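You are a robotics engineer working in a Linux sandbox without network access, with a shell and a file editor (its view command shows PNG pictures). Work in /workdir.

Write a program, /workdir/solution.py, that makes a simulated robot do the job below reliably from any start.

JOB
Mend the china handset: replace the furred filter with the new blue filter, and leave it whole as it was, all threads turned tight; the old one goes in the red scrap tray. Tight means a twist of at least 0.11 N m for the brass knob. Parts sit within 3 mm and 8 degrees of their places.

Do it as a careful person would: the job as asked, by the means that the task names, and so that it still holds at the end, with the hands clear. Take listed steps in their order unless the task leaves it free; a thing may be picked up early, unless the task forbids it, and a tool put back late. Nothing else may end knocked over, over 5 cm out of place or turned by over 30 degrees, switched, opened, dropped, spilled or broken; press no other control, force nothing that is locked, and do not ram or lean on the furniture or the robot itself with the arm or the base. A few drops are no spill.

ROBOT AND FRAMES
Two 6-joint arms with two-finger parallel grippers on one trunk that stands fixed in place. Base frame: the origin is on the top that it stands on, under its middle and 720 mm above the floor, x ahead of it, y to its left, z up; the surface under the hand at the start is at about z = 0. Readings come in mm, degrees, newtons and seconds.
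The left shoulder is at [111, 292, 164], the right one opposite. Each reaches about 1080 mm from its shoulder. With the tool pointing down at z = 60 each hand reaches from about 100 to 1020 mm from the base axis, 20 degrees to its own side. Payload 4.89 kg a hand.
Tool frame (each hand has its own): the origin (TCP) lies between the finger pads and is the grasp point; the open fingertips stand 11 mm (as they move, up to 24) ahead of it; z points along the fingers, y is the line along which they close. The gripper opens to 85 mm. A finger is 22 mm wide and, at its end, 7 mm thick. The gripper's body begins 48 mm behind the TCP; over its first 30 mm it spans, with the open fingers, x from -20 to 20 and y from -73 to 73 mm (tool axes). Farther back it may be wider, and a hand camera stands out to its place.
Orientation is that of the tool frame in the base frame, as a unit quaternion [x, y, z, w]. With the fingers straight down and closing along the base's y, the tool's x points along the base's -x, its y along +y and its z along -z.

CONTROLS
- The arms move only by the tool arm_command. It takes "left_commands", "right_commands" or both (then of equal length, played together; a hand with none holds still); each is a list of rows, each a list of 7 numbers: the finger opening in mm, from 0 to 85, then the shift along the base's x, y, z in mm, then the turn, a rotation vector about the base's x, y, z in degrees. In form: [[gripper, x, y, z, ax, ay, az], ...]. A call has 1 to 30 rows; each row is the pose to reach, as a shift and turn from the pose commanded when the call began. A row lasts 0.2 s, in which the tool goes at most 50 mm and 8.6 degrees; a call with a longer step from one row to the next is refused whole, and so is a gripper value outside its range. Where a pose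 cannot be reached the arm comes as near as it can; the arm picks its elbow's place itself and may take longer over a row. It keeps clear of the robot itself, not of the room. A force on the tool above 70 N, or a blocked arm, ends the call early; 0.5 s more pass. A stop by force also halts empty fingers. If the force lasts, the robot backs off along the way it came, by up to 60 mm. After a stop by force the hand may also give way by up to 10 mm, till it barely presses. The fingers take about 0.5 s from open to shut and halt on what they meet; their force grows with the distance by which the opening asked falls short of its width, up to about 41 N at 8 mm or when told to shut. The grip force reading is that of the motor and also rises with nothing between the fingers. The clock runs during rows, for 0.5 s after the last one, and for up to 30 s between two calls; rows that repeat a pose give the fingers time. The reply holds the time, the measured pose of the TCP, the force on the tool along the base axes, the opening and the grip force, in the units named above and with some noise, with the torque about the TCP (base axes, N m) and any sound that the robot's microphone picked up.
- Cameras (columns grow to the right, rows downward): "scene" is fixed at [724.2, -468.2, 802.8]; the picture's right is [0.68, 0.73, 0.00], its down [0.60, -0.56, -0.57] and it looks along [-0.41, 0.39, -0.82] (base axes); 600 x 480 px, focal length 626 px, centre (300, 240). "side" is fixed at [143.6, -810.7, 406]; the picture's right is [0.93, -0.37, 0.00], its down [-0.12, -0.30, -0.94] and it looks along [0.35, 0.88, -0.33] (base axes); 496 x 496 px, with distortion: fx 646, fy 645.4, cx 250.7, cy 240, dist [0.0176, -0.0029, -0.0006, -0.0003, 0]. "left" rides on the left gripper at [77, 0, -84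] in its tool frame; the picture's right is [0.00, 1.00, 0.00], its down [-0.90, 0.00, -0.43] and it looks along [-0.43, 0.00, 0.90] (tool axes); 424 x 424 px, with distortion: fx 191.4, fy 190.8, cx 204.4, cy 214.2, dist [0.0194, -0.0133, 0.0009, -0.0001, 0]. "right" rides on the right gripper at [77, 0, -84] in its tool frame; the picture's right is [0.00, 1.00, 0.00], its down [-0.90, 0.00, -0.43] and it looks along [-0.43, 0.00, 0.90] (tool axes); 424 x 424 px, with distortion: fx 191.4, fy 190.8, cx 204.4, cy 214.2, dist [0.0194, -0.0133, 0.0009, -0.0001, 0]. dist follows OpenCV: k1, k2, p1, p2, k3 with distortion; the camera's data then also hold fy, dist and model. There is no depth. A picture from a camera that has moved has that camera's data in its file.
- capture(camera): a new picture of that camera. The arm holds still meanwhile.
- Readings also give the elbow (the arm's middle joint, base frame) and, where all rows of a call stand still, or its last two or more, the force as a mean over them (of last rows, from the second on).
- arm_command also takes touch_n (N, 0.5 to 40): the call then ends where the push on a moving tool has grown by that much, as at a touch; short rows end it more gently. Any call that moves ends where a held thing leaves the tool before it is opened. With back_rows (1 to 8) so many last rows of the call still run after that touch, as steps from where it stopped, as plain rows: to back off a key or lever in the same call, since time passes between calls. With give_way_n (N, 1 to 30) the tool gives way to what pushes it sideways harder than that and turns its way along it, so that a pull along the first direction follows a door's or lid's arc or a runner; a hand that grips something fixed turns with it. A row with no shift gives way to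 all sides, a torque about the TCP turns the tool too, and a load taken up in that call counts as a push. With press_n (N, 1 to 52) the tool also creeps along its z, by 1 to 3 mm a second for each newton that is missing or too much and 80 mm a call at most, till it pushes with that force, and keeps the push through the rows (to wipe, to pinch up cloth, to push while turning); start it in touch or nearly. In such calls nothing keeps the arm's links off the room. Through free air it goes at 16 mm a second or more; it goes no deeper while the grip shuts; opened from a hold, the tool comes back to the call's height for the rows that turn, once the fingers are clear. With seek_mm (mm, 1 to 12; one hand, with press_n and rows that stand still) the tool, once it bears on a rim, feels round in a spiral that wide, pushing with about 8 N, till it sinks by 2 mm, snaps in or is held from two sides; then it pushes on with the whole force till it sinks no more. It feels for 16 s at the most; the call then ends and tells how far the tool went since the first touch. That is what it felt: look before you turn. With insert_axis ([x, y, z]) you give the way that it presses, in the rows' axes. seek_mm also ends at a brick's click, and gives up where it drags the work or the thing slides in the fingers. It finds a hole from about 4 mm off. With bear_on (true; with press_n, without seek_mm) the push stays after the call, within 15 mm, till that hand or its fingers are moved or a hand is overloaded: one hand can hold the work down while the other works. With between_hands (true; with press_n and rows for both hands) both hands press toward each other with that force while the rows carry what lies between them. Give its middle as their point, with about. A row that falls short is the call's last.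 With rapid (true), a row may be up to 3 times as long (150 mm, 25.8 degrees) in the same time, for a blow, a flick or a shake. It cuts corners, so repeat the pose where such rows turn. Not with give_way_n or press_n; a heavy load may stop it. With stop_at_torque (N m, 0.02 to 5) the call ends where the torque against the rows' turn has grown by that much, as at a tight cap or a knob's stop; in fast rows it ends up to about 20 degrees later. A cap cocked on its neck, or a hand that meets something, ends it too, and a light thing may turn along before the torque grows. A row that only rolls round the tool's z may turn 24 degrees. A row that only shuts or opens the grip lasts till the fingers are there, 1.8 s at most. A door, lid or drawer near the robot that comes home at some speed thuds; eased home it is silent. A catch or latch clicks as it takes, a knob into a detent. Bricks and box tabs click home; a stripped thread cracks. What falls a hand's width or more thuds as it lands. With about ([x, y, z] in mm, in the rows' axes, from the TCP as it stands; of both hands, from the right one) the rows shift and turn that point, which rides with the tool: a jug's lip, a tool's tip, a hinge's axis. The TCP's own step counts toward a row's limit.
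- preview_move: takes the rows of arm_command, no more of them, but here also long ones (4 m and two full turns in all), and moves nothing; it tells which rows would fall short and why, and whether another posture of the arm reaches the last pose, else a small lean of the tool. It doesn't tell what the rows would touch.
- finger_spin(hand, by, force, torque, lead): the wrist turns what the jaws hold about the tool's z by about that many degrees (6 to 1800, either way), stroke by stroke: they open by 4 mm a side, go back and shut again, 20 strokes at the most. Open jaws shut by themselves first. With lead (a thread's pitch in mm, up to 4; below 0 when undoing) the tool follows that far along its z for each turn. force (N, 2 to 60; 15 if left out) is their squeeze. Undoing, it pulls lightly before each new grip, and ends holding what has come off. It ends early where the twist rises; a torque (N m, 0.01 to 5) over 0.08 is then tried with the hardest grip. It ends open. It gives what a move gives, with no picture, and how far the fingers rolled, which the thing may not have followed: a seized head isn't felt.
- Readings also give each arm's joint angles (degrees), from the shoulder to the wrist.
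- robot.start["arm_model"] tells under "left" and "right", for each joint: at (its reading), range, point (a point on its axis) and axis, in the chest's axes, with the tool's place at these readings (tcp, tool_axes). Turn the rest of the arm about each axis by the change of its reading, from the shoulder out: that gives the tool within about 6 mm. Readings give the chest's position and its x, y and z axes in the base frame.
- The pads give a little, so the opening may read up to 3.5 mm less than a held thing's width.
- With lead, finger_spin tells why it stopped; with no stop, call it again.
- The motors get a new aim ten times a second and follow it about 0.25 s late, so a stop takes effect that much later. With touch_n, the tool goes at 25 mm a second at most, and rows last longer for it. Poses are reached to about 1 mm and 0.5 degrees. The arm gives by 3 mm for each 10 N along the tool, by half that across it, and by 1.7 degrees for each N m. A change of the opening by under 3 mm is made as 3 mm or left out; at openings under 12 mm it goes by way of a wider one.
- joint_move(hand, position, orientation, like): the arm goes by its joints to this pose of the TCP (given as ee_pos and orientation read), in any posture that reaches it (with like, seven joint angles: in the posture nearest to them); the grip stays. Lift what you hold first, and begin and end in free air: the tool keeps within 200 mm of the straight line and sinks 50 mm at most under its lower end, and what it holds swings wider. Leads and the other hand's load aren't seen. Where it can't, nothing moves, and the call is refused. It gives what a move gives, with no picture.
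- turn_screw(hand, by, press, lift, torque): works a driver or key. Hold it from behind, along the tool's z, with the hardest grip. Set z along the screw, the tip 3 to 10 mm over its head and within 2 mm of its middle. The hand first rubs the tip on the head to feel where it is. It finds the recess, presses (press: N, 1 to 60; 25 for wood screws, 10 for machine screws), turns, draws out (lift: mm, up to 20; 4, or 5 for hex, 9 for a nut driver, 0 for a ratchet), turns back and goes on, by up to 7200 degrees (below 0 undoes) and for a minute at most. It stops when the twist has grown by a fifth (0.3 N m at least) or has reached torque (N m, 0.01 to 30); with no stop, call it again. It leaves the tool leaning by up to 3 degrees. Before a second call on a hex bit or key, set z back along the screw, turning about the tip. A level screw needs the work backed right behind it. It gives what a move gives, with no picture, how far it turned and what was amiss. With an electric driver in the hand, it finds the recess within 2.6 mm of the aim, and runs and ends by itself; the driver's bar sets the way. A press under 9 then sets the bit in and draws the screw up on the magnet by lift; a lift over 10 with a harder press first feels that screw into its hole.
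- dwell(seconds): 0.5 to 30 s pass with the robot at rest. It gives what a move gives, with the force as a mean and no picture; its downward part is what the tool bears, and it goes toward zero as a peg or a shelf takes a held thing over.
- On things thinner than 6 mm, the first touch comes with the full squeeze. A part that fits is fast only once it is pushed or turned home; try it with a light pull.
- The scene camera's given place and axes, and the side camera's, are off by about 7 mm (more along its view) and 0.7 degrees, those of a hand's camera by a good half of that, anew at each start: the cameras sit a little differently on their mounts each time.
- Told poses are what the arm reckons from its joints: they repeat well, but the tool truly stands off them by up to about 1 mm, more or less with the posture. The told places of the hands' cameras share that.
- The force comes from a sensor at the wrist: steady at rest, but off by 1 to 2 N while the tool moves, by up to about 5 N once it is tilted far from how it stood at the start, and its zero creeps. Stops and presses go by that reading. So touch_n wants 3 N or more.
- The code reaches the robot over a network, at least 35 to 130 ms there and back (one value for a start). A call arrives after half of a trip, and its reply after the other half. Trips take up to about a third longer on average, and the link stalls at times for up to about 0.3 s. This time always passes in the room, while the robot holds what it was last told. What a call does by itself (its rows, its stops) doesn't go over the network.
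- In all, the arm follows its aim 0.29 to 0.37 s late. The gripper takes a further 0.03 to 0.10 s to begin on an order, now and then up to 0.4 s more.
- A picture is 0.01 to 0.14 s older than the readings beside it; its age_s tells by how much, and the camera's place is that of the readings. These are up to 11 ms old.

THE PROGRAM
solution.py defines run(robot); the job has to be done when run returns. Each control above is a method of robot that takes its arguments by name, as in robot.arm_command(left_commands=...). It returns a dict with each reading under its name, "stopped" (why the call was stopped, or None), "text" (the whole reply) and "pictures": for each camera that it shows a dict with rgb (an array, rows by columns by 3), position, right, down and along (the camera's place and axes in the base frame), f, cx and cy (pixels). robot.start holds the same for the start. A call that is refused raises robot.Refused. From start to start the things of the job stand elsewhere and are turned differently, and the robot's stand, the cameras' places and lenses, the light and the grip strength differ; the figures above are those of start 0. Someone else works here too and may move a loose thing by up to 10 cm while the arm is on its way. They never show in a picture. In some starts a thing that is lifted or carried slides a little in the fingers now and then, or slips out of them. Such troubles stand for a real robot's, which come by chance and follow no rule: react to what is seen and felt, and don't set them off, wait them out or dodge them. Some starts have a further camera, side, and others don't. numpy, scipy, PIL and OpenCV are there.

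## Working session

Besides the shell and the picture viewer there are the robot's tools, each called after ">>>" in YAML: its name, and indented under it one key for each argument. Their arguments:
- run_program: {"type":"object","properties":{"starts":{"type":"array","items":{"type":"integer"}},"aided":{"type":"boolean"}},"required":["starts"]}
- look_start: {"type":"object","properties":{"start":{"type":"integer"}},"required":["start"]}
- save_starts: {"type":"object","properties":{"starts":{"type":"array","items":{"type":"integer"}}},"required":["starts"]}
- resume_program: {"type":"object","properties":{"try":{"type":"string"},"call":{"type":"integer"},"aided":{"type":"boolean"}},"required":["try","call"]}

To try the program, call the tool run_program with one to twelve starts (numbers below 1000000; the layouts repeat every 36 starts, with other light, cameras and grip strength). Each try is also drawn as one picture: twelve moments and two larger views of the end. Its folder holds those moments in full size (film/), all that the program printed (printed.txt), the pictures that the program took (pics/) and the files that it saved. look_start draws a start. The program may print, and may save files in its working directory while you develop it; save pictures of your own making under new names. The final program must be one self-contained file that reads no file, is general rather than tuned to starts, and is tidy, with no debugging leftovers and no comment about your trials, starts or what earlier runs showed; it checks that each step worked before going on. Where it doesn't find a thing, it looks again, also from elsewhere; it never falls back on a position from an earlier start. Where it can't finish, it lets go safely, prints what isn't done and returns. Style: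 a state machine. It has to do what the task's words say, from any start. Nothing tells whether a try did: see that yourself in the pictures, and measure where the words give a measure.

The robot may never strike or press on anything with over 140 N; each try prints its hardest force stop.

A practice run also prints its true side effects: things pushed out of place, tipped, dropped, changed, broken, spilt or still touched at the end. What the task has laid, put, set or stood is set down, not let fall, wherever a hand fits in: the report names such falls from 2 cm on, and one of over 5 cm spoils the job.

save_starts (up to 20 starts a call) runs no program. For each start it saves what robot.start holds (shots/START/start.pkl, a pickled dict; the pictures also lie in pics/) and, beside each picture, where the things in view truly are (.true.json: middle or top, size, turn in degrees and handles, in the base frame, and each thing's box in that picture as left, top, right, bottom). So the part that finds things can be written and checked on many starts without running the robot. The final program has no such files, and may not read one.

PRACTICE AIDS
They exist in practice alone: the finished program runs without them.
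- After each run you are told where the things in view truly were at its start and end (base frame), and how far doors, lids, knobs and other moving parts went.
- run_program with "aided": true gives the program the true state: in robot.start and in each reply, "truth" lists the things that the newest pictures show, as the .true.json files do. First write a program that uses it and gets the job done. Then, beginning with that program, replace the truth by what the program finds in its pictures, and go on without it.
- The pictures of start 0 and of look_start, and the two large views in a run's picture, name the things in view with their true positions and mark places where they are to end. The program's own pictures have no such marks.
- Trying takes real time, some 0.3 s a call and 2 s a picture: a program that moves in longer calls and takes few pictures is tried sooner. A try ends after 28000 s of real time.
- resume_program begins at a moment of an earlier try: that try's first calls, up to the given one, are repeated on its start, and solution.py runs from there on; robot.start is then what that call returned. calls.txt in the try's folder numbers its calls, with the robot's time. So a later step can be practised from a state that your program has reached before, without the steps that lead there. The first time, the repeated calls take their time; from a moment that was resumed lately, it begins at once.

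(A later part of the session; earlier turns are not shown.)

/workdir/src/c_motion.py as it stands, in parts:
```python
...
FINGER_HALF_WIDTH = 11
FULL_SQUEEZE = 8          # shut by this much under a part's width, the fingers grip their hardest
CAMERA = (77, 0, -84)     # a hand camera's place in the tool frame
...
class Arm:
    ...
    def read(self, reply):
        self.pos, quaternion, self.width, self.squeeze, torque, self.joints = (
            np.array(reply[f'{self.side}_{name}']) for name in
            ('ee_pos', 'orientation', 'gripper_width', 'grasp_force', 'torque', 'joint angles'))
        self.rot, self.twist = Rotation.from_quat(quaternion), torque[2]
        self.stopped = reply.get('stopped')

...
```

```bash
cd /workdir; cat src/d_job.py
```

```text
# ---------------------------------------------------------------- handling

# From where to look for a thing: the TCP's shift from it, the TCP's height, and the range to search.
VIEWPOINTS = (((60, 0), 200, 150), ((40, 100), 240, 250), ((40, -100), 240, 250),
              ((-20, 200), 320, 450), ((-20, -200), 320, 450))
# Where to feel for the stud round the place at which it was seen.
PROBES = [radius * heading(angle) for radius, step in ((0, 360), (1.2, 60), (2.3, 30))
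          for angle in range(0, 360, step)]


class Hands:
    """Looking for things and handling them; each skill raises Trouble unless it has worked."""

    def __init__(self, robot):
        self.left = Arm(robot, 'left', tray='white', rest=(350, 420, 300))
        self.right = Arm(robot, 'right', tray='red', rest=(340, -340, 300))
        self.bench = Bench()
        self.steadying = False    # the right hand is at the handle
        self.astray = {}          # parts that have left a hand, with that hand and the place

    def view_from(self, arm, point):
        if not self.steadying:
            (self.right if arm is self.left else self.left).withdraw()
        arm.travel(self.bench.viewpoint(arm, point), attitude())
        return arm.look()

    def look_around(self, arm, near, name, spot):
        """Looks from ever farther round a place, till spot(view, reach) gives what is sought."""
        for shift, height, reach in VIEWPOINTS:
            found = spot(self.view_from(arm, at(near[:2] + shift, height)), reach)
            if found is not None:
                return found
        raise Trouble(f'the {name} was not found')

    def sight(self, arm, part, top, reach=15):
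        seen = self.view_from(arm, at(top, TRAVEL_HEIGHT)).find(part, top, reach)
        return seen if seen and self.bench.may_lie(part, seen.top) else None

    def sight_on_stud(self, arm, part):
        top = part.seated(self.bench.head)
        view = self.view_from(arm, at(top, TRAVEL_HEIGHT))
        if part is OLD:     # its outline is lost against the flange, so its colour has to tell
            return Sighting(top, 1, level=True) if view.shows(part, top) else None
        return view.find(part, top, 8)

    def search(self, arm, part, near):
        """Looks round for a part, and checks each match from close by."""
        bench = self.bench

        def spot(view, reach):
            for blob in [blob for blob in view.blobs(part, near, reach) if bench.may_lie(part, blob.top)][:2]:
                top = blob.top if part in bench.stack else bench.resting(part, blob.top)
                seen = self.sight(arm, part, view.slide(blob.top, top[2]), 25)
                if seen:
                    return seen
            return None

        return self.look_around(arm, near, part.name, spot)

    def find_tray(self, arm):
        """Finds the tray on the arm's side, and measures it from right above."""
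        known = self.bench.trays.get(arm.tray)
        near = known.centre if known else self.bench.head + [30, math.copysign(280, arm.base[1]), 0]

        def spot(view, reach):
            tray = view.tray(arm.tray, near, reach)
            if tray and apart(tray.centre, view.position) > 40:
                shift, height, _ = VIEWPOINTS[0]
                return self.view_from(arm, at(tray.centre[:2] + shift, height)).tray(arm.tray, tray.centre, 40)
            return tray

        self.bench.trays[arm.tray] = self.look_around(arm, near, f'{arm.tray} tray', spot)
        return self.bench.trays[arm.tray]

    def note_handset(self, view, seen):
        self.bench.head = at(seen.top, 0)
        handle = None if self.steadying else view.handle(self.bench.head)
        if handle is not None:
            self.bench.bearing = handle

    def find_head(self, arm):
        marker = self.bench.marker
        top = marker.seated(self.bench.head)
        seen = self.sight(arm, marker, top) or self.search(arm, marker, top)
        self.note_handset(arm.view, seen)
        return seen

    def watch_head(self):
        """Checks on the handset from where the left hand stands, and gives the picture."""
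        bench, view = self.bench, self.left.look()
        seen = view.find(bench.marker, bench.marker.seated(bench.head), 15)
        if not seen:
            raise Trouble('the handset is not where it was')
        self.note_handset(view, seen)
        return view

    def calibrate(self, arm):
        """Finds how a hand's camera sits on its mount, from four views of the rose."""
        views, tops = [], []
        self.find_head(arm)
        top = ROSE.seated(self.bench.head)
        for yaw, shift, height in ((0, 60, 220), (-90, 20, 105), (0, 0, 105), (90, 20, 105)):
            arm.travel(at(top + shift * heading(yaw), height), attitude(yaw))
            views.append(arm.look())
            seen = views[-1].find(ROSE, top, 30)
            if not seen:
                raise Trouble('the rose was lost from view')
            tops.append(views[-1].face(ROSE, seen.top).top)
        arm.mount, self.bench.head = fit_mount(views, tops, top[2])

    def grasp(self, arm, part, top, grip=Grip()):
        """Comes down on a part from above and shuts the fingers; tells whether they have it."""
        tcp = grip.tcp(part, top)
        arm.grip, arm.opening = grip, 2 * (part.radius + grip.gap)
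        arm.move(tcp + (part.height + 8) * UP, tcp, att=grip.att, step=8, touch_n=6)
        if arm.pos[2] < tcp[2] + 2:
            arm.fingers(2 * part.radius - FULL_SQUEEZE)
        if arm.grips(part.radius):
            return True
        arm.fingers(2 * (part.radius + grip.gap))
        arm.rise()
        return False

    def take_off(self, arm):
        """Grips the uppermost disc on the stud."""
        bench, part = self.bench, self.bench.stack[-1]
        seen = self.find_head(arm)
        bench.spins.setdefault(part, seen.spin - bench.bearing)
        top = seen.top if part is bench.askew else part.seated(bench.head)
        if not self.grasp(arm, part, top):
            raise Trouble(f'the fingers have missed the {part.name}')
        arm.take(bench.stack.pop(), top - part.height * UP)

    def pick_up(self, arm, part):
        """Grips a loose part; tells whether squarely enough to fit it."""
        bench, failed = self.bench, []
        for _ in range(6):
            top = bench.loose[part]
            arm.travel(bench.viewpoint(arm, at(top, TRAVEL_HEIGHT)), attitude())
            reachable = (grip for grip in bench.grips(arm, part, failed)[:20] if arm.can_reach(
                grip.att, at(grip.tcp(part, top), TRAVEL_HEIGHT), grip.tcp(part, top)))
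            grip = next(reachable, None)
            if not grip:
                raise Trouble(f'the {part.name} is out of reach')
            near = top - 55 * tool_axis(grip.att) + grip.offset * heading(grip.yaw)
            arm.travel(at(near, TRAVEL_HEIGHT), grip.att, 2 * (part.radius + 10))
            arm.move(near, step=20)
            seen = arm.look().find(part, bench.resting(part, top), 20)
            if not seen:
                bench.loose[part] = self.search(arm, part, bench.resting(part, top)).top
                self.find_tray(arm)
            elif apart(seen.top, top) > grip.gap / 2:
                bench.loose[part] = seen.top
            elif self.grasp(arm, part, seen.top, grip):
                arm.take(part, seen.top - part.height * UP)
                del bench.loose[part]
                return seen.level and not grip.lean and not grip.offset
            else:
                failed.append(grip)
        raise Trouble(f'the {part.name} could not be picked up')

    def carry(self, arm, place, att):
        """Takes the load over to a place, no higher than what lies below it needs."""
        def above(point):
            return at(point, 42 + 32 * ramp(apart(point, self.bench.head), 135, 95))

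        way = np.linspace(arm.foot, place, 2 + int(apart(arm.foot, place) / 35))
        if not (arm.bring(above(way[0]), step=10) and arm.bring(*map(above, way[1:]), att=att)):
            raise Trouble(f'the {arm.load.name} did not get through: {arm.stopped or "out of reach"}')

    def lower(self, arm, place, att):
        """Carries the load to a place and lowers it to a touch; tells whether that is on the ground."""
        ground = self.bench.floor(place) + arm.load.radius * sine(np.hypot(*att[1:]))
        self.carry(arm, place, att)
        if arm.bring(at(place, ground + 8), step=5, touch_n=6):
            arm.bring(at(place, -6), step=2.5, touch_n=4)
        return arm.foot[2] < ground + 5

    def let_go(self, arm):
        self.astray[arm.load] = arm, arm.foot
        opening, arm.load = 2 * (arm.load.radius + Grip.gap), None
        arm.fingers(opening)

    def park(self, arm):
        """Sets the load down on the table; on another spot if it meets something at the first."""
        grip = Grip(arm.grip.yaw if arm.grip.lean else 0, arm.grip.lean, arm.grip.offset)
        spot = self.bench.free_spot(arm, arm.load, grip)
        if not self.lower(arm, spot, grip.att):
            self.lower(arm, self.bench.free_spot(arm, arm.load, grip, [spot]), grip.att)
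        self.let_go(arm)

    def take_stock(self):
        """Finds out where the parts that have left the hands have come to rest."""
        bench = self.bench
        for part, (arm, near) in list(self.astray.items()):
            seen = apart(near, bench.head) < 50 and self.sight_on_stud(arm, part)
            if seen:
                bench.stack.append(part)
                bench.askew = bench.askew if seen.level else part
            else:
                top = bench.resting(part, near)
                bench.loose[part] = (self.sight(arm, part, top) or self.search(arm, part, top)).top
            del self.astray[part]

    def check_knob(self):
        """Finds out whether the knob is really on the stud."""
        self.find_head(self.left)
        self.astray[self.bench.stack.pop()] = self.left, self.bench.head
        self.take_stock()

    def aim_at_stud(self):
        """Measures the load and the stud in one picture; gives the stud's place and the attitude to fit with."""
        bench, arm, part = self.bench, self.left, self.left.load
        view = self.watch_head()
        held = view.measure(part, arm.foot + part.height * UP)
        if not held or held.tilt > 5 or (part is KNOB and apart(held.top, arm.foot) > 2):
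            raise Trouble(f'the {part.name} has shifted in the fingers')
        arm.take(part, held.top - part.height * UP)
        stud = view.cylinder('brass', at(bench.head, STUD_SHOULDER), STUD_RADIUS, 6)
        if part in (NEW, SWIRL, NOZZLE) and stud.score > 0.6 and apart(stud.top, bench.head) < 2:
            bench.head = at((stud.top + bench.head) / 2, 0)
        turn = wrap(bench.spins[part] + bench.bearing - held.spin, part.period) if part in bench.spins else 0
        return bench.head, attitude(turn)

    def slip_on(self, stud, att):
        """Lowers the load over the stud, feeling round for its hole wherever it lands on the tip."""
        arm, part = self.left, self.left.load
        home, play = (part.seat + THREAD_LENGTH, 1.5) if part is KNOB else (part.seat, 5)
        for probe in PROBES:
            arm.bring(at(stud + probe, arm.foot[2]), att=att, step=15)
            if arm.bring(at(stud + probe, home - 6), step=1.5 if part is KNOB else 3, touch_n=5):
                raise Trouble(f'the {part.name} has not met the handset')
            if arm.foot[2] < home + play:
                return
            arm.bring(arm.foot + 6 * UP)
        raise Trouble(f'the {part.name} does not go over the stud')

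    def steady_handle(self):
        """The right hand takes the handle, leaning away from the left one, whose camera watches."""
        bench, arm = self.bench, self.right
        head, along = bench.head, bench.bearing
        leaning = attitude(wrap(along + 180), 15, along)
        for outward in (0, 8, 15, 22):
            about_handle = Rotation.from_rotvec(-outward * heading(along), degrees=True)
            att = attitude_of(about_handle * rotation(leaning), leaning[0])
            axis = tool_axis(att)
            lowest = rotation(att).apply([[x, y, 0] for x in (-11, 11) for y in (-26, 26)])[:, 2].min()
            past_middle = min(6, (HANDLE_RADIUS + lowest - 1) / -axis[2])
            tcp = at(head + 132 * heading(along), HANDLE_RADIUS)
            tcp += axis * (past_middle - tips_ahead(2 * HANDLE_RADIUS))
            if arm.can_reach(att, tcp - 80 * axis, tcp + 8 * axis):
                break
        else:
            raise Trouble('the handle is out of reach')
        self.steadying = True
        arm.travel(tcp - 80 * axis, att, 38)
        self.watch_head()
        if apart(bench.head, head) > 4:
            raise Trouble('the handset has been moved')
        arm.go(tcp, step=20, touch_n=8)
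        arm.fingers(0)
        if not arm.grips(HANDLE_RADIUS):
            raise Trouble('the fingers have missed the handle')

    def release_handle(self):
        arm = self.right
        if self.steadying:
            arm.fingers(40)
            arm.move(arm.aim - max(0, TRAVEL_HEIGHT - arm.aim[2]) * tool_axis(arm.att))
            self.steadying = False

    def grasp_knob(self):
        self.find_head(self.left)
        self.steady_handle()
        self.watch_head()
        if not self.grasp(self.left, KNOB, KNOB.seated(self.bench.head)):
            raise Trouble('the fingers have missed the knob')

    def knob_resists(self):
        """Turns the knob on in small steps; tells whether it bears the twist that counts as tight."""
        arm, twists = self.left, [0]
        arm.opening = 34
        arm.go(Grip().tcp(KNOB, KNOB.seated(arm.aim)), att=attitude(30), pause=4)
        zero = arm.twist
        arm.fingers(0)
        while arm.grips(KNOB.radius) and len(twists) < 20 and min(twists[-2:]) < TIGHT_TWIST:
            arm.move(arm.aim, att=arm.att - attitude(4), pause=3)
            twists.append(arm.twist - zero)
        arm.fingers(34)
        return min(twists[-2:]) >= TIGHT_TWIST

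    def free_hands(self):
        """Sets down what is still held, and opens the fingers."""
        for arm in (self.left, self.right):
            if arm.load and arm.grips(arm.load.radius):
                try:
                    self.park(arm)
                except Trouble:
                    if arm.grips(arm.load.radius):
                        arm.bring(at(arm.foot, -6), step=3, touch_n=4)
            if arm.load:
                self.let_go(arm)
        if self.left.squeeze > 10:
            self.left.fingers(min(85., self.left.width + 2 * Grip.gap))
        self.left.rise()
        self.release_handle()
        self.right.rise()


# ---------------------------------------------------------------- the job

class Job(Hands):
    """The states of the job; after each, what is known of the bench decides on the next."""

    def __init__(self, robot):
        super().__init__(robot)
        self.surveyed = self.tight = self.inspected = False
        self.turned = 0       # how far the knob has been run down its thread

    def next_state(self):
        bench, stack = self.bench, self.bench.stack
        if not self.surveyed:
            return self.survey
        if stack != MENDED[:len(stack)] or stack[-1] is bench.askew:
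            return {KNOB: self.unscrew, OLD: self.scrap}.get(stack[-1], self.strip)
        if not bench.scrapped:
            return self.scrap
        if stack != MENDED:
            return self.fit
        if not self.tight:
            return self.tighten
        return None if self.inspected else self.inspect

    def survey(self):
        bench = self.bench
        for arm in (self.left, self.right):
            arm.rise(340)
            arm.go(np.minimum(arm.aim, [arm.rest[0], np.inf, np.inf]))
            arm.withdraw()
        bench.head = at(self.search(self.left, ROSE, ROSE.seated(bench.head)).top, 0)
        bench.far = bench.head[0] + FREE_AHEAD
        bench.bearing = self.look_around(self.left, bench.head, 'handle', lambda view, _: view.handle(bench.head))
        for arm in (self.right, self.left):
            self.calibrate(arm)
            self.find_tray(arm)
        bench.loose[NEW] = self.search(self.left, NEW, bench.resting(NEW, bench.trays['white'].centre)).top
        self.surveyed = True

    def unscrew(self):
        arm = self.left
        self.grasp_knob()
        for _ in range(6):
            arm.spin(by=-1800, force=30, lead=-THREAD_PITCH)
            if arm.stopped:
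                break
        if not (arm.stopped and arm.grips(KNOB.radius) and arm.move(arm.aim + 6 * UP, step=3, touch_n=8)):
            raise Trouble('the knob has not come off')
        tips = arm.pos + tool_axis(arm.att) * tips_ahead(2 * KNOB.radius)
        arm.take(self.bench.stack.pop(), tips - KNOB.grip * UP)
        self.park(arm)
        self.release_handle()
        self.take_stock()

    def strip(self):
        self.take_off(self.left)
        self.park(self.left)
        self.take_stock()

    def scrap(self):
        arm = self.right
        centre = self.find_tray(arm).centre
        if OLD in self.bench.stack:
            self.take_off(arm)
        else:
            self.pick_up(arm, OLD)
        outward = bearing(centre - arm.base)
        lacking = max(0, WRIST_CIRCLE + 5 - apart(centre, arm.base))
        shift = min(lacking, 20)
        lean = math.degrees(math.asin((lacking - shift) / WRIST))
        if not self.lower(arm, centre + shift * heading(outward), attitude(outward if lacking else 0, lean)):
            raise Trouble('something is in the way in the scrap tray')
        self.let_go(arm)
        self.take_stock()
        self.find_tray(arm)

    def fit(self):
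        bench, arm = self.bench, self.left
        part, bench.askew = MENDED[len(bench.stack)], None
        self.right.withdraw()
        if not self.pick_up(arm, part):
            self.park(arm)
            return self.take_stock()
        self.carry(arm, bench.head + [20 if part is KNOB else 35, 0, 0], attitude())
        if part is KNOB:
            self.watch_head()
            self.steady_handle()
        self.slip_on(*self.aim_at_stud())
        if part is KNOB:
            bench.stack.append(KNOB)
            arm.load, self.turned, self.tight = None, 0, False
        else:
            self.let_go(arm)
            self.take_stock()

    def tighten(self):
        arm = self.left
        if not arm.grips(KNOB.radius):
            self.grasp_knob()
        for _ in range(8):
            self.turned += arm.spin(by=720, force=25, lead=THREAD_PITCH, torque=0.2)
            if arm.stopped and self.knob_resists():
                self.tight = self.turned > 360 * (THREAD_LENGTH / THREAD_PITCH - 1)
                break
            arm.go(Grip().tcp(KNOB, KNOB.seated(arm.aim)) + 3 * THREAD_PITCH * UP)
        if not self.tight:
            self.bench.askew = KNOB
            raise Trouble('the knob has not run home on its thread')

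    def inspect(self):
        self.free_hands()
        self.check_knob()
        self.astray[OLD] = self.right, self.bench.loose.pop(OLD)
        self.take_stock()
        self.find_tray(self.right)
        self.right.withdraw()
        self.inspected = self.bench.stack == MENDED and self.bench.scrapped

    def recover(self):
        self.free_hands()
        if self.surveyed:
            self.take_stock()
            if KNOB in self.bench.stack:
                self.check_knob()
            else:
                self.find_head(self.left)

    def not_done(self):
        steps = {'scrapping the furred filter': self.bench.scrapped,
                 **{f'fitting the {part.name}': part in self.bench.stack for part in MENDED},
                 'tightening the knob': self.tight, 'the last check': self.inspected}
        return [step for step, done in steps.items() if not done]


def run(robot):
    job, tries = Job(robot), Counter()
    state = job.next_state()
    while state:
        stage = state.__name__, len(job.bench.stack)
        tries[stage] += 1
        if tries[stage] > 6:
            with suppress(Trouble, robot.Refused):
                job.free_hands()
            print('Not done:', ', '.join(job.not_done()))
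            return
        try:
            state()
            state = job.next_state()
        except (Trouble, robot.Refused) as trouble:
            print(f'{state.__name__}: {trouble}')
            state = job.recover
    print('The handset is mended, and the furred filter lies in the scrap tray.')
```

```bash
cd /workdir; cat src/b_vision.py; cat dev/build.sh; cat dev/wrap.py
```

```text
# ---------------------------------------------------------------- seeing

@dataclass
class Sighting:
    top: np.ndarray       # middle of the upper face
    score: float
    tilt: float = 0.
    spin: float = 0.      # turn of the markings about the upright
    level: bool = False   # it lies flat, as high as it was expected to


def smooth(image, sigma):
    return cv2.GaussianBlur(image, (0, 0), sigma)


def colour_maps(rgb):
    """How well each pixel fits each colour, from 0 to 1, judged against the table to undo a colour cast."""
    red, green, blue = np.moveaxis(np.log(smooth(rgb, 0.6) + 6), -1, 0)
    warmth, greenness, light = (channel - np.percentile(channel[:len(channel) // 2], 60) for channel in
                                (red - blue, green - (red + blue) / 2, (red + green + blue) / 3))
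    grey = ramp(warmth, -0.15, -0.4) * ramp(warmth, -1.05, -0.75) * ramp(greenness, 0.34, 0.14)
    speckle = ndimage.median_filter(np.abs(light - smooth(light, 2)), 5)
    tan = ndimage.grey_closing(smooth(warmth - 2 * np.abs(greenness), 1.5), 9)
    mottled = ramp(speckle, 0.012, 0.035) * ramp(tan, -0.5, -0.4) * ramp(tan, 0.2, 0)
    redness = ramp(greenness, -0.16, -0.41)
    amid_red = ndimage.binary_fill_holes(redness > 0.5) * (1 - redness)
    return {
        'grey': grey,
        'white': grey * ramp(light, -0.9, -0.5),
        'black': grey * ramp(light, -0.5, -0.9),
        'speckled': np.maximum(ramp(smooth(mottled, 5), 0.55, 0.75), amid_red),
        'blue': ramp(warmth, -0.6, -1.05),
        'green': ramp(greenness, 0.14, 0.39) * ramp(warmth, 0.15, -0.15),
        'red': redness,
        'brass': ramp(greenness, 0.01, 0.14) * ramp(warmth, -0.1, 0.25),
    }


def face_pattern(part, points, spin):
    """The markings of a part's face at points around its middle, from 0 to 1."""
    r = apart(points, [0, 0])
    angle = np.arctan2(points[..., 1], points[..., 0]) - math.radians(spin)

    def from_spoke(turned, count):
        return r * np.abs(wrap(turned, 2 * np.pi / count))

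    if part is NEW:
        return ramp(r, 6.4, 5.7) + ramp(r, 18.35, 19.05)
    if part is SWIRL:
        sweep = 0.0556 * r
        across = from_spoke(angle + sweep, 8) / np.hypot(1, sweep)
        return 1 - ramp(across, 1.3, 0.6) * ramp(np.abs(r - 13.9), 5.85, 5.15)
    jets = sum(ramp(np.hypot(r - ring, from_spoke(angle, count)), 1.5, 0.8)
               for ring, count in zip(part.jets, (10, 16, 22)))
    return jets if part is NOZZLE else 1 - jets


class View:
    """A hand camera's picture; mount is the camera's offset and turn from its told place."""

    def __init__(self, picture, mount):
        self.picture = picture
        self.remount(mount)
        self.rgb = picture['rgb'].astype(float)
        self.colours = colour_maps(self.rgb)

    def remount(self, mount):
        told = np.array([self.picture[axis] for axis in ('right', 'down', 'along')])
        self.position = np.array(self.picture['position']) + mount[:3] @ told
        self.axes = Rotation.from_rotvec(mount[3:], degrees=True).as_matrix() @ told

    def pixels(self, points):
        x, y, depth = np.moveaxis((points - self.position) @ self.axes.T, -1, 0)
        x, y = x / np.maximum(depth, 1), y / np.maximum(depth, 1)
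        k1, k2, p1, p2, k3 = self.picture.get('dist', (0,) * 5)
        r2 = np.minimum(x * x + y * y, 3)
        gain = 1 + r2 * (k1 + r2 * (k2 + r2 * k3))
        u = x * gain + 2 * p1 * x * y + p2 * (r2 + 2 * x * x)
        v = y * gain + 2 * p2 * x * y + p1 * (r2 + 2 * y * y)
        return np.array([self.picture['cy'] + v * self.picture.get('fy', self.picture['f']),
                         self.picture['cx'] + u * self.picture['f']])

    def sample(self, image, points):
        return ndimage.map_coordinates(image, self.pixels(points), order=1)

    def slide(self, point, z):
        """The point at height z on the same line of sight."""
        ray = point - self.position
        return self.position + ray * (z - self.position[2]) / ray[2]

    def blur(self, point):
        """How far the picture smears an edge at this point."""
        return 0.9 * np.linalg.norm(point - self.position) / self.picture['f']

    def peaks(self, colour, near, reach, shape, least, step):
        """Places, best first, where a colour fills a shape and not its surround."""
        points = near + grid(reach + len(shape) * step / 2, step)
        surround = ndimage.binary_dilation(shape, iterations=round(7 / step)) & ~shape
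        kernel = shape / shape.sum() - surround / surround.sum()
        score = cv2.filter2D(self.sample(self.colours[colour], points), -1, kernel)
        found = (score > least) & (score == ndimage.maximum_filter(score, round(24 / step)))
        found &= apart(points, near) <= reach
        return sorted(map(Sighting, points[found], score[found]), key=lambda s: -s.score)

    def blobs(self, part, near, reach):
        """Rough places of what has the part's colour and size, with its top as high as near."""
        r = apart(grid(part.radius + 9, 1.5), [0, 0])
        shape = (r < 6) | (np.abs(r - 20.5) < 2) if part is NEW else r < part.radius
        return self.peaks(part.colour, near, reach, shape, 0.2, 1.5)

    def shows(self, part, top):
        """Whether the part's colour covers most of the place where its face should be."""
        points = top + grid(part.radius, 1)
        return self.sample(self.colours[part.colour], points[apart(points, top) < part.radius - 3]).mean() > 0.5

    def face(self, part, guess):
        """Fits the place, height, spin and tilt of a face's markings near a guess."""
        step, search = 0.7, 6 + part.height / 4
        flat, wide = grid(part.radius, step), grid(part.radius + search, step)
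        r = apart(flat, [0, 0])
        marked = (r < part.radius - {NEW: 1.5, ROSE: 4}.get(part, 2)) & (r > (4.5 if part is NEW else 7))
        if part is NEW:
            image = (self.rgb[..., 2] - self.rgb[..., 0]) / (smooth(self.rgb[..., 2], 5) + 10)
        else:
            image = np.log(self.rgb.mean(-1) + 20)
        brass = ndimage.maximum_filter(self.colours['brass'], 5)

        def detail(patch, mask):
            fine = (patch - smooth(patch * mask, 3 / step) / (smooth(mask * 1., 3 / step) + 1e-6)) * mask
            return fine / (np.linalg.norm(fine) + 1e-9)

        def pattern(spin, mask):
            return detail(smooth(face_pattern(part, flat, spin), self.blur(guess) / step), mask)

        templates = {spin: np.float32(pattern(spin, marked)) for spin in range(0, part.period, 2)}
        trials = []
        for rise in range(-16, 17, 4):
            points = self.slide(guess, guess[2] + rise) + wide
            window = np.float32(detail(self.sample(image, points), self.sample(brass, points) < 0.3))
            for spin, template in templates.items():
                _, score, _, (column, row) = cv2.minMaxLoc(cv2.matchTemplate(window, template, cv2.TM_CCORR))
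                trials.append((score, spin, *(points[row, column] - flat[0, 0])))
        _, spin, *start = max(trials)
        clear = marked & (self.sample(brass, start + flat) < 0.3)

        def misfit(pose):
            lean = Rotation.from_rotvec([*pose[4:], 0], degrees=True).as_matrix()
            seen = self.sample(image, start + pose[:3] + flat @ lean.T)
            return np.append((detail(seen, clear) - pattern(spin + pose[3], clear))[marked], pose[3] / 1000)

        fit = least_squares(misfit, np.zeros(6), x_scale=[1, 1, 1, 3, 3, 3], max_nfev=20, ftol=1e-4)
        score = (1 - fit.cost) * (clear.sum() > marked.sum() / 2)
        return Sighting(start + fit.x[:3], score, math.hypot(*fit.x[4:]), spin + fit.x[3])

    def outline(self, colour, points, outside, start):
        """Moves a shape, given by its signed distance, onto a patch of colour."""
        seen = self.sample(self.colours[colour], points)
        blur = self.blur(points.mean(0))

        def misfit(pose):
            return seen - 0.5 + 0.5 * np.tanh(outside(pose) / blur)

        pose = least_squares(misfit, start, max_nfev=20, ftol=1e-4).x
        filled = outside(pose) < 0
        return pose, seen[filled].mean() - seen[~filled].mean() if 0 < filled.mean() < 1 else 0.

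    def cylinder(self, colour, guess, radius, length):
        """Fits the outline of an upright cylinder near a guess of its top."""
        foot = self.slide(guess - length * UP, guess[2]) - guess
        points = guess + grid(radius + length + 6, 0.5)
        points = points[np.abs(from_segment(points, guess, guess + foot) - radius) < 6]

        def outside(change):
            top = guess + at(change, 0)
            return from_segment(points, top, top + foot) - radius - change[2]

        change, score = self.outline(colour, points, outside, [0., 0., 0.])
        return Sighting(guess + at(change, 0), score * (abs(change[2] + 1) < 2 + 0.15 * radius))

    def measure(self, part, guess):
        """A part's sighting near a guess of its top, or None."""
        if part.period:
            seen = self.face(part, guess)
        else:
            seen = self.cylinder(part.colour, guess, part.radius, part.height)
            seen = self.cylinder(part.colour, seen.top, part.radius, part.height)
        if seen.score < 0.5:
            return None
        seen.level = abs(seen.top[2] - guess[2]) < 6 and seen.tilt < 6
        if seen.level:
            seen.top = self.slide(seen.top, guess[2])
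        return seen

    def find(self, part, near, reach):
        """The sighting of a part within reach of where its top should be, or None."""
        return next(filter(None, (self.measure(part, blob.top) for blob in self.blobs(part, near, reach)[:3])), None)

    def tray(self, colour, near, reach):
        near, flat = at(near, TRAY_RIM), grid(102, 3)
        found = [(peak.score, [*peak.top[:2], yaw]) for yaw in range(0, 180, 6) for peak in
                 self.peaks(colour, near, reach, Tray(np.zeros(2), yaw).outside(flat) < 0, 0.4, 3)]
        if not found:
            return None
        start = max(found)[1]
        points = at(start, TRAY_RIM) + grid(102, 1)
        points = points[np.abs(Tray(np.array(start), start[2]).outside(points)) < 8]
        pose, score = self.outline(colour, points, lambda p: Tray(p, p[2]).outside(points), start)
        return Tray(at(pose, TRAY_FLOOR), pose[2]) if score > 0.4 else None

    def handle(self, head):
        """Bearing of the china handle from the head, or None."""
        angles = np.arange(-180, 180, 0.25)
        along = np.array([heading(angle) for angle in angles])
        across = np.cross(UP, along)
        lines = at(head, HANDLE_RADIUS) + np.linspace(85, 145, 13)[:, None, None] * along

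        def white(*offsets):
            return np.mean([self.sample(self.colours['white'], lines + offset * across)
                            for offset in offsets], (0, 1))

        score = white(*range(-12, 13, 3)) - np.maximum(white(16, 19, 22), white(-16, -19, -22))
        score = ndimage.gaussian_filter1d(score, 4, mode='wrap')
        return angles[score.argmax()] if score.max() > 0.3 else None


def fit_mount(views, tops, height):
    """The camera's offset and turn that bring its sightings of one point together."""
    seen = [view.axes @ (top - view.position) for view, top in zip(views, tops)]

    def misfit(guess):
        errors = [guess[:3] / 5, guess[3:6] / 0.4]
        for view, ray in zip(views, seen):
            view.remount(guess[:6])
            due = view.axes @ (at(guess[6:], height) - view.position)
            errors += [(due[:2] - ray[:2] * due[2] / ray[2]) / 0.2, [(due[2] - ray[2]) / (ray[2] / 200) ** 3]]
        return np.concatenate(errors)

    fit = least_squares(misfit, [0.] * 6 + list(tops[0][:2]))
    if np.abs(fit.fun[6:]).max() > 4:
        raise Trouble('the views of the rose do not agree')
    return fit.x[:6], at(fit.x[6:], 0)


cd /workdir; cat src/a_head.py src/b_vision.py src/c_motion.py src/d_job.py > dev/sol.py
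if [ "$1" = dev ]; then cat dev/sol.py dev/wrap.py > solution.py; fi
if [ "$1" = final ]; then cp dev/sol.py solution.py; fi


# ---- DEV LOGGING WRAPPER
import pickle, traceback, time as _time
_run = run
_DROPS = 0
_SHIFTS = 1
_LOG = None
def _log(*a):
    _LOG.write(' '.join(str(x) for x in a) + '\n'); _LOG.flush()
def _f(v, n=1):
    return '[' + ' '.join(f'{x:.{n}f}' for x in np.ravel(v)) + ']'
class _Spy:
    def __init__(s, robot):
        s.r, s.start, s.Refused, s.n, s.t, s.truth = robot, robot.start, robot.Refused, 0, 0, None
        s.rng = np.random.default_rng(int(abs(sum(robot.start['left_ee_pos']) * 10)))
        s.carrying, s.carries = None, 0
        s.drops = set(int(x) for x in s.rng.choice(np.arange(1, 23), _DROPS, replace=False))
    def __getattr__(s, name):
        def call(**kw):
            s.n += 1
            if name == 'arm_command' and s.carrying:
                s.carries += 1
                key = [k for k in kw if k.endswith('commands')][0]; rows = kw[key]
                if s.carries in s.drops and len(rows) > 2:
                    k = int(s.rng.integers(max(1, len(rows) // 2 if abs(rows[-1][3]) > 25 and abs(rows[-1][1]) + abs(rows[-1][2]) < 3 else 1), len(rows)))
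                    wide = 2 * s.carrying.radius + 8
                    more = (rows + rows[-1:] * 2)[k:k + 2]
                    kw[key] = rows[:k] + [[wide] + r[1:] for r in more] + [[wide] + more[-1][1:]] * 2 + [[0] + more[-1][1:]] * 4
                    _log('!!! INJECT drop', s.carrying.name, 'row', k, 'of', len(rows), _f(rows[k][1:4], 0))
            try:
                rep = getattr(s.r, name)(**kw)
            except s.r.Refused as e:
                _log(f'  #{s.n} {name} REFUSED {e}'); raise
            s.t = rep.get('time', s.t)
            if name == 'preview_move':
                if 'fall short' in rep['text']: _log(f'  #{s.n} preview short', rep['text'][:150].replace('\n', ' '))
                return rep
            if name == 'capture':
                cam = kw['camera']
                s.truth = rep.get('truth')
                pickle.dump(dict(pic=rep['pictures'][cam], truth=s.truth), open(f'p{s.n:03d}_{cam}.pkl', 'wb'))
                _log(f'  #{s.n} capture {cam}')
                return rep
            side = kw.get('hand') or ('left' if 'left_commands' in kw else 'right')
            rows = kw.get(side + '_commands')
            extra = {k: v for k, v in kw.items() if not k.endswith('commands') and k != 'hand'}
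            _log(f'  #{s.n} t{s.t:.0f} {name[:4]} {side[0]}', f'{len(rows)}r {_f(rows[-1], 0)}' if rows else '', extra or '',
                 '->', _f(rep[side + '_ee_pos']), 'w', rep[side + '_gripper_width'], 'g', rep[side + '_grasp_force'],
                 'F', _f(rep[side + '_contact_force'], 0), 'Tz', rep[side + '_torque'][2],
                 ('STOP ' + rep['stopped'][:(400 if name == 'finger_spin' else 60)]) if rep.get('stopped') else '',
                 ('rolled %s' % rep.get('fingers rolled')) if name == 'finger_spin' else '',
                 *[f'{k}={rep[k]}' for k in rep if 'sound' in k or 'heard' in k])
            return rep
        return call
_NAMES = {'furred filter': 'furred', 'blue filter': 'blue filter', 'green swirl disc': 'green', 'black nozzle disc': 'black', 'spray rose': 'rose', 'brass knob': 'knob', 'head of the handset': 'rose'}
def _patch(spy):
    measure = View.measure
    def m(self, part, guess):
        seen = measure(self, part, guess)
        tr = ''
        if spy.truth:
            things = spy.truth['things'] if isinstance(spy.truth, dict) else spy.truth
            for t in things:
                if _NAMES[part.name] in t['name'] and 'centre' in t and part is not FLANGE:
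                    tr = f"true {_f(t['centre'])} yaw {t.get('yaw')} tilt {t.get('tilt')}"
        _log('     measure', part.name, _f(guess), '->', seen and f'{_f(seen.top)} s{seen.score:.2f} tilt {seen.tilt:.1f} spin {seen.spin:.1f}', tr)
        return seen
    View.measure = m
    def trace(cls, name, show=lambda r: ''):
        fn = getattr(cls, name)
        def w(self, *a, **k):
            _log(f'* {name}', *[getattr(x, 'name', getattr(x, 'side', None)) or (_f(x) if isinstance(x, np.ndarray) else x) for x in a])
            r = fn(self, *a, **k)
            if show(r): _log(f'   = {name}', show(r))
            return r
        w.__name__ = name
        setattr(cls, name, w)
    for name in 'survey unscrew strip scrap fit tighten inspect recover search calibrate grasp slip_on steady_handle park'.split():
        trace(Job, name)
    trace(Job, 'find_tray', lambda t: f'{_f(t.centre)} {t.yaw:.1f}')
    trace(Job, 'pick_up', str); trace(Job, 'knob_resists', str); trace(Job, 'lower', str)
    trace(Job, 'aim_at_stud', lambda r: _f(r[0]) + _f(r[1]))
    carry = Job.carry
    def c(self, arm, *a):
        spy.carrying = arm.load
        try: return carry(self, arm, *a)
        finally: spy.carrying = None
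    Job.carry = c
    if _SHIFTS:
        rng = spy.rng; n = Counter()
        plan = dict(H={int(x) for x in rng.choice(np.arange(3, 17), 2, replace=False)} - {15}, G={int(rng.integers(1, 11))}, T={3})
        def due(kind):
            n[kind] += 1
            if n[kind] not in plan[kind]: return np.zeros(3)
            d = rng.uniform(25, 100) * heading(rng.uniform(0, 360)); _log('!!! INJECT shift', kind, n[kind], _f(d, 0)); return d
        note, grasp, tray = Job.note_handset, Job.grasp, Job.find_tray
        def nh(self, view, seen):
            note(self, view, seen); self.bench.head = self.bench.head + due('H')
        def gr(self, arm, part, top, *a): return grasp(self, arm, part, top + due('G'), *a)
        def ft(self, arm):
            t = tray(self, arm); t.centre = t.centre + due('T'); return t
        Job.note_handset, Job.grasp, Job.find_tray = nh, gr, ft
    init = Trouble.__init__
    def ti(self, *a):
        _log('!!! TROUBLE', *a); Exception.__init__(self, *a)
    Trouble.__init__ = ti
    fm = fit_mount
    def f(*a):
        r = fm(*a); _log('   = mount', _f(r[0], 2), _f(r[1])); return r
    globals()['fit_mount'] = f
def run(robot):
    global _LOG
    _LOG = open('log.txt', 'w')
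    np.set_printoptions(suppress=True, precision=1)
    spy = _Spy(robot); _patch(spy)
    try:
        _run(spy)
    except Exception:
        _log(traceback.format_exc()); print(traceback.format_exc()[-600:])
    print('calls', spy.n, 'time', spy.t)
```

```bash
cd /workdir; sed -i 's/^FULL_SQUEEZE = 8          #/FULL_SQUEEZE = 12         #/' src/c_motion.py; grep -n FULL_SQUEEZE src/*.py; sed -i 's/^_SHIFTS = 1/_SHIFTS = 0/' dev/wrap.py; sh dev/build.sh dev; python3 -c "import ast;ast.parse(open('solution.py').read())"; grep -n '^_SHIFTS\|^_DROPS' solution.py; ls; cat dev/sm.sh; cat dev/inner.py
```

```text
src/c_motion.py:7:FULL_SQUEEZE = 12         # shut by this much under a part's width, the fingers grip their hardest
src/d_job.py:117:            arm.fingers(2 * part.radius - FULL_SQUEEZE)
1106:_DROPS = 0
1107:_SHIFTS = 0
__pycache__
dev
ov.py
pics
runs
shots
solution.py
src
start0
#!/bin/sh
# compact log: sm.sh run from to
sed -n "${2:-1},${3:-9999}p" runs/$1/log.txt | grep -v "capture" | sed 's/np.float64//g; s/stopped in row \([0-9]*\) ([a-z]* hand)/row\1/; s/arm_ //; s/  */ /g; s/ true \[/ T[/; s/\.0\b//g' | cut -c1-${W:-150}
# montage of the stud after each inner disc was fitted, from the pictures of plain runs
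import sys,glob,json,numpy as np
from PIL import Image,ImageDraw
exec(open('/workdir/src/a_head.py').read()+open('/workdir/src/b_vision.py').read())
rows=[]
for r in sys.argv[1:]:
    views=[]
    for f in sorted(glob.glob(f'/workdir/runs/{r}/pics/*_left.json')):
        j=json.load(open(f)); 
        if not 170<j['position'][2]<200: continue
        j['rgb']=np.array(Image.open(f[:-4]+'png').convert('RGB')); views.append(j)
    last=View(views[-1],np.zeros(6)); head=last.slide(last.find(ROSE,at(last.position+[77,0,0],57),30).top,57)
    views=[View(j,np.zeros(6)) for j in views if apart(np.array(j['position'])+[77,0,0],head)<12][::-1]
    col=[]; out=[]; i=0
    for P in (KNOB,NOZZLE,SWIRL,NEW):
        for k,v in enumerate(views[i:],i):
            s=v.find(P,P.seated(head),8)
            if s: s.top=v.slide(s.top,P.seat+P.height); break
        else: out.append(f'{P.name} MISSING'); col.append(np.zeros((110,110,3),np.uint8)); continue
        i=k+1; y,x=v.pixels(at(head,45)).astype(int); col.append(v.picture['rgb'][y-55:y+55,x-55:x+55]); out.append(f'{P.colour} off {apart(s.top,head):.1f} tilt {s.tilt:.1f}')
    print(r[-3:],'; '.join(out[::-1])); im=Image.fromarray(np.vstack(col[::-1])); ImageDraw.Draw(im).text((2,2),r.split('start')[1],fill=(0,0,0)); rows.append(np.array(im))
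Image.fromarray(np.hstack(rows)).save('/workdir/dev/o.png')
```

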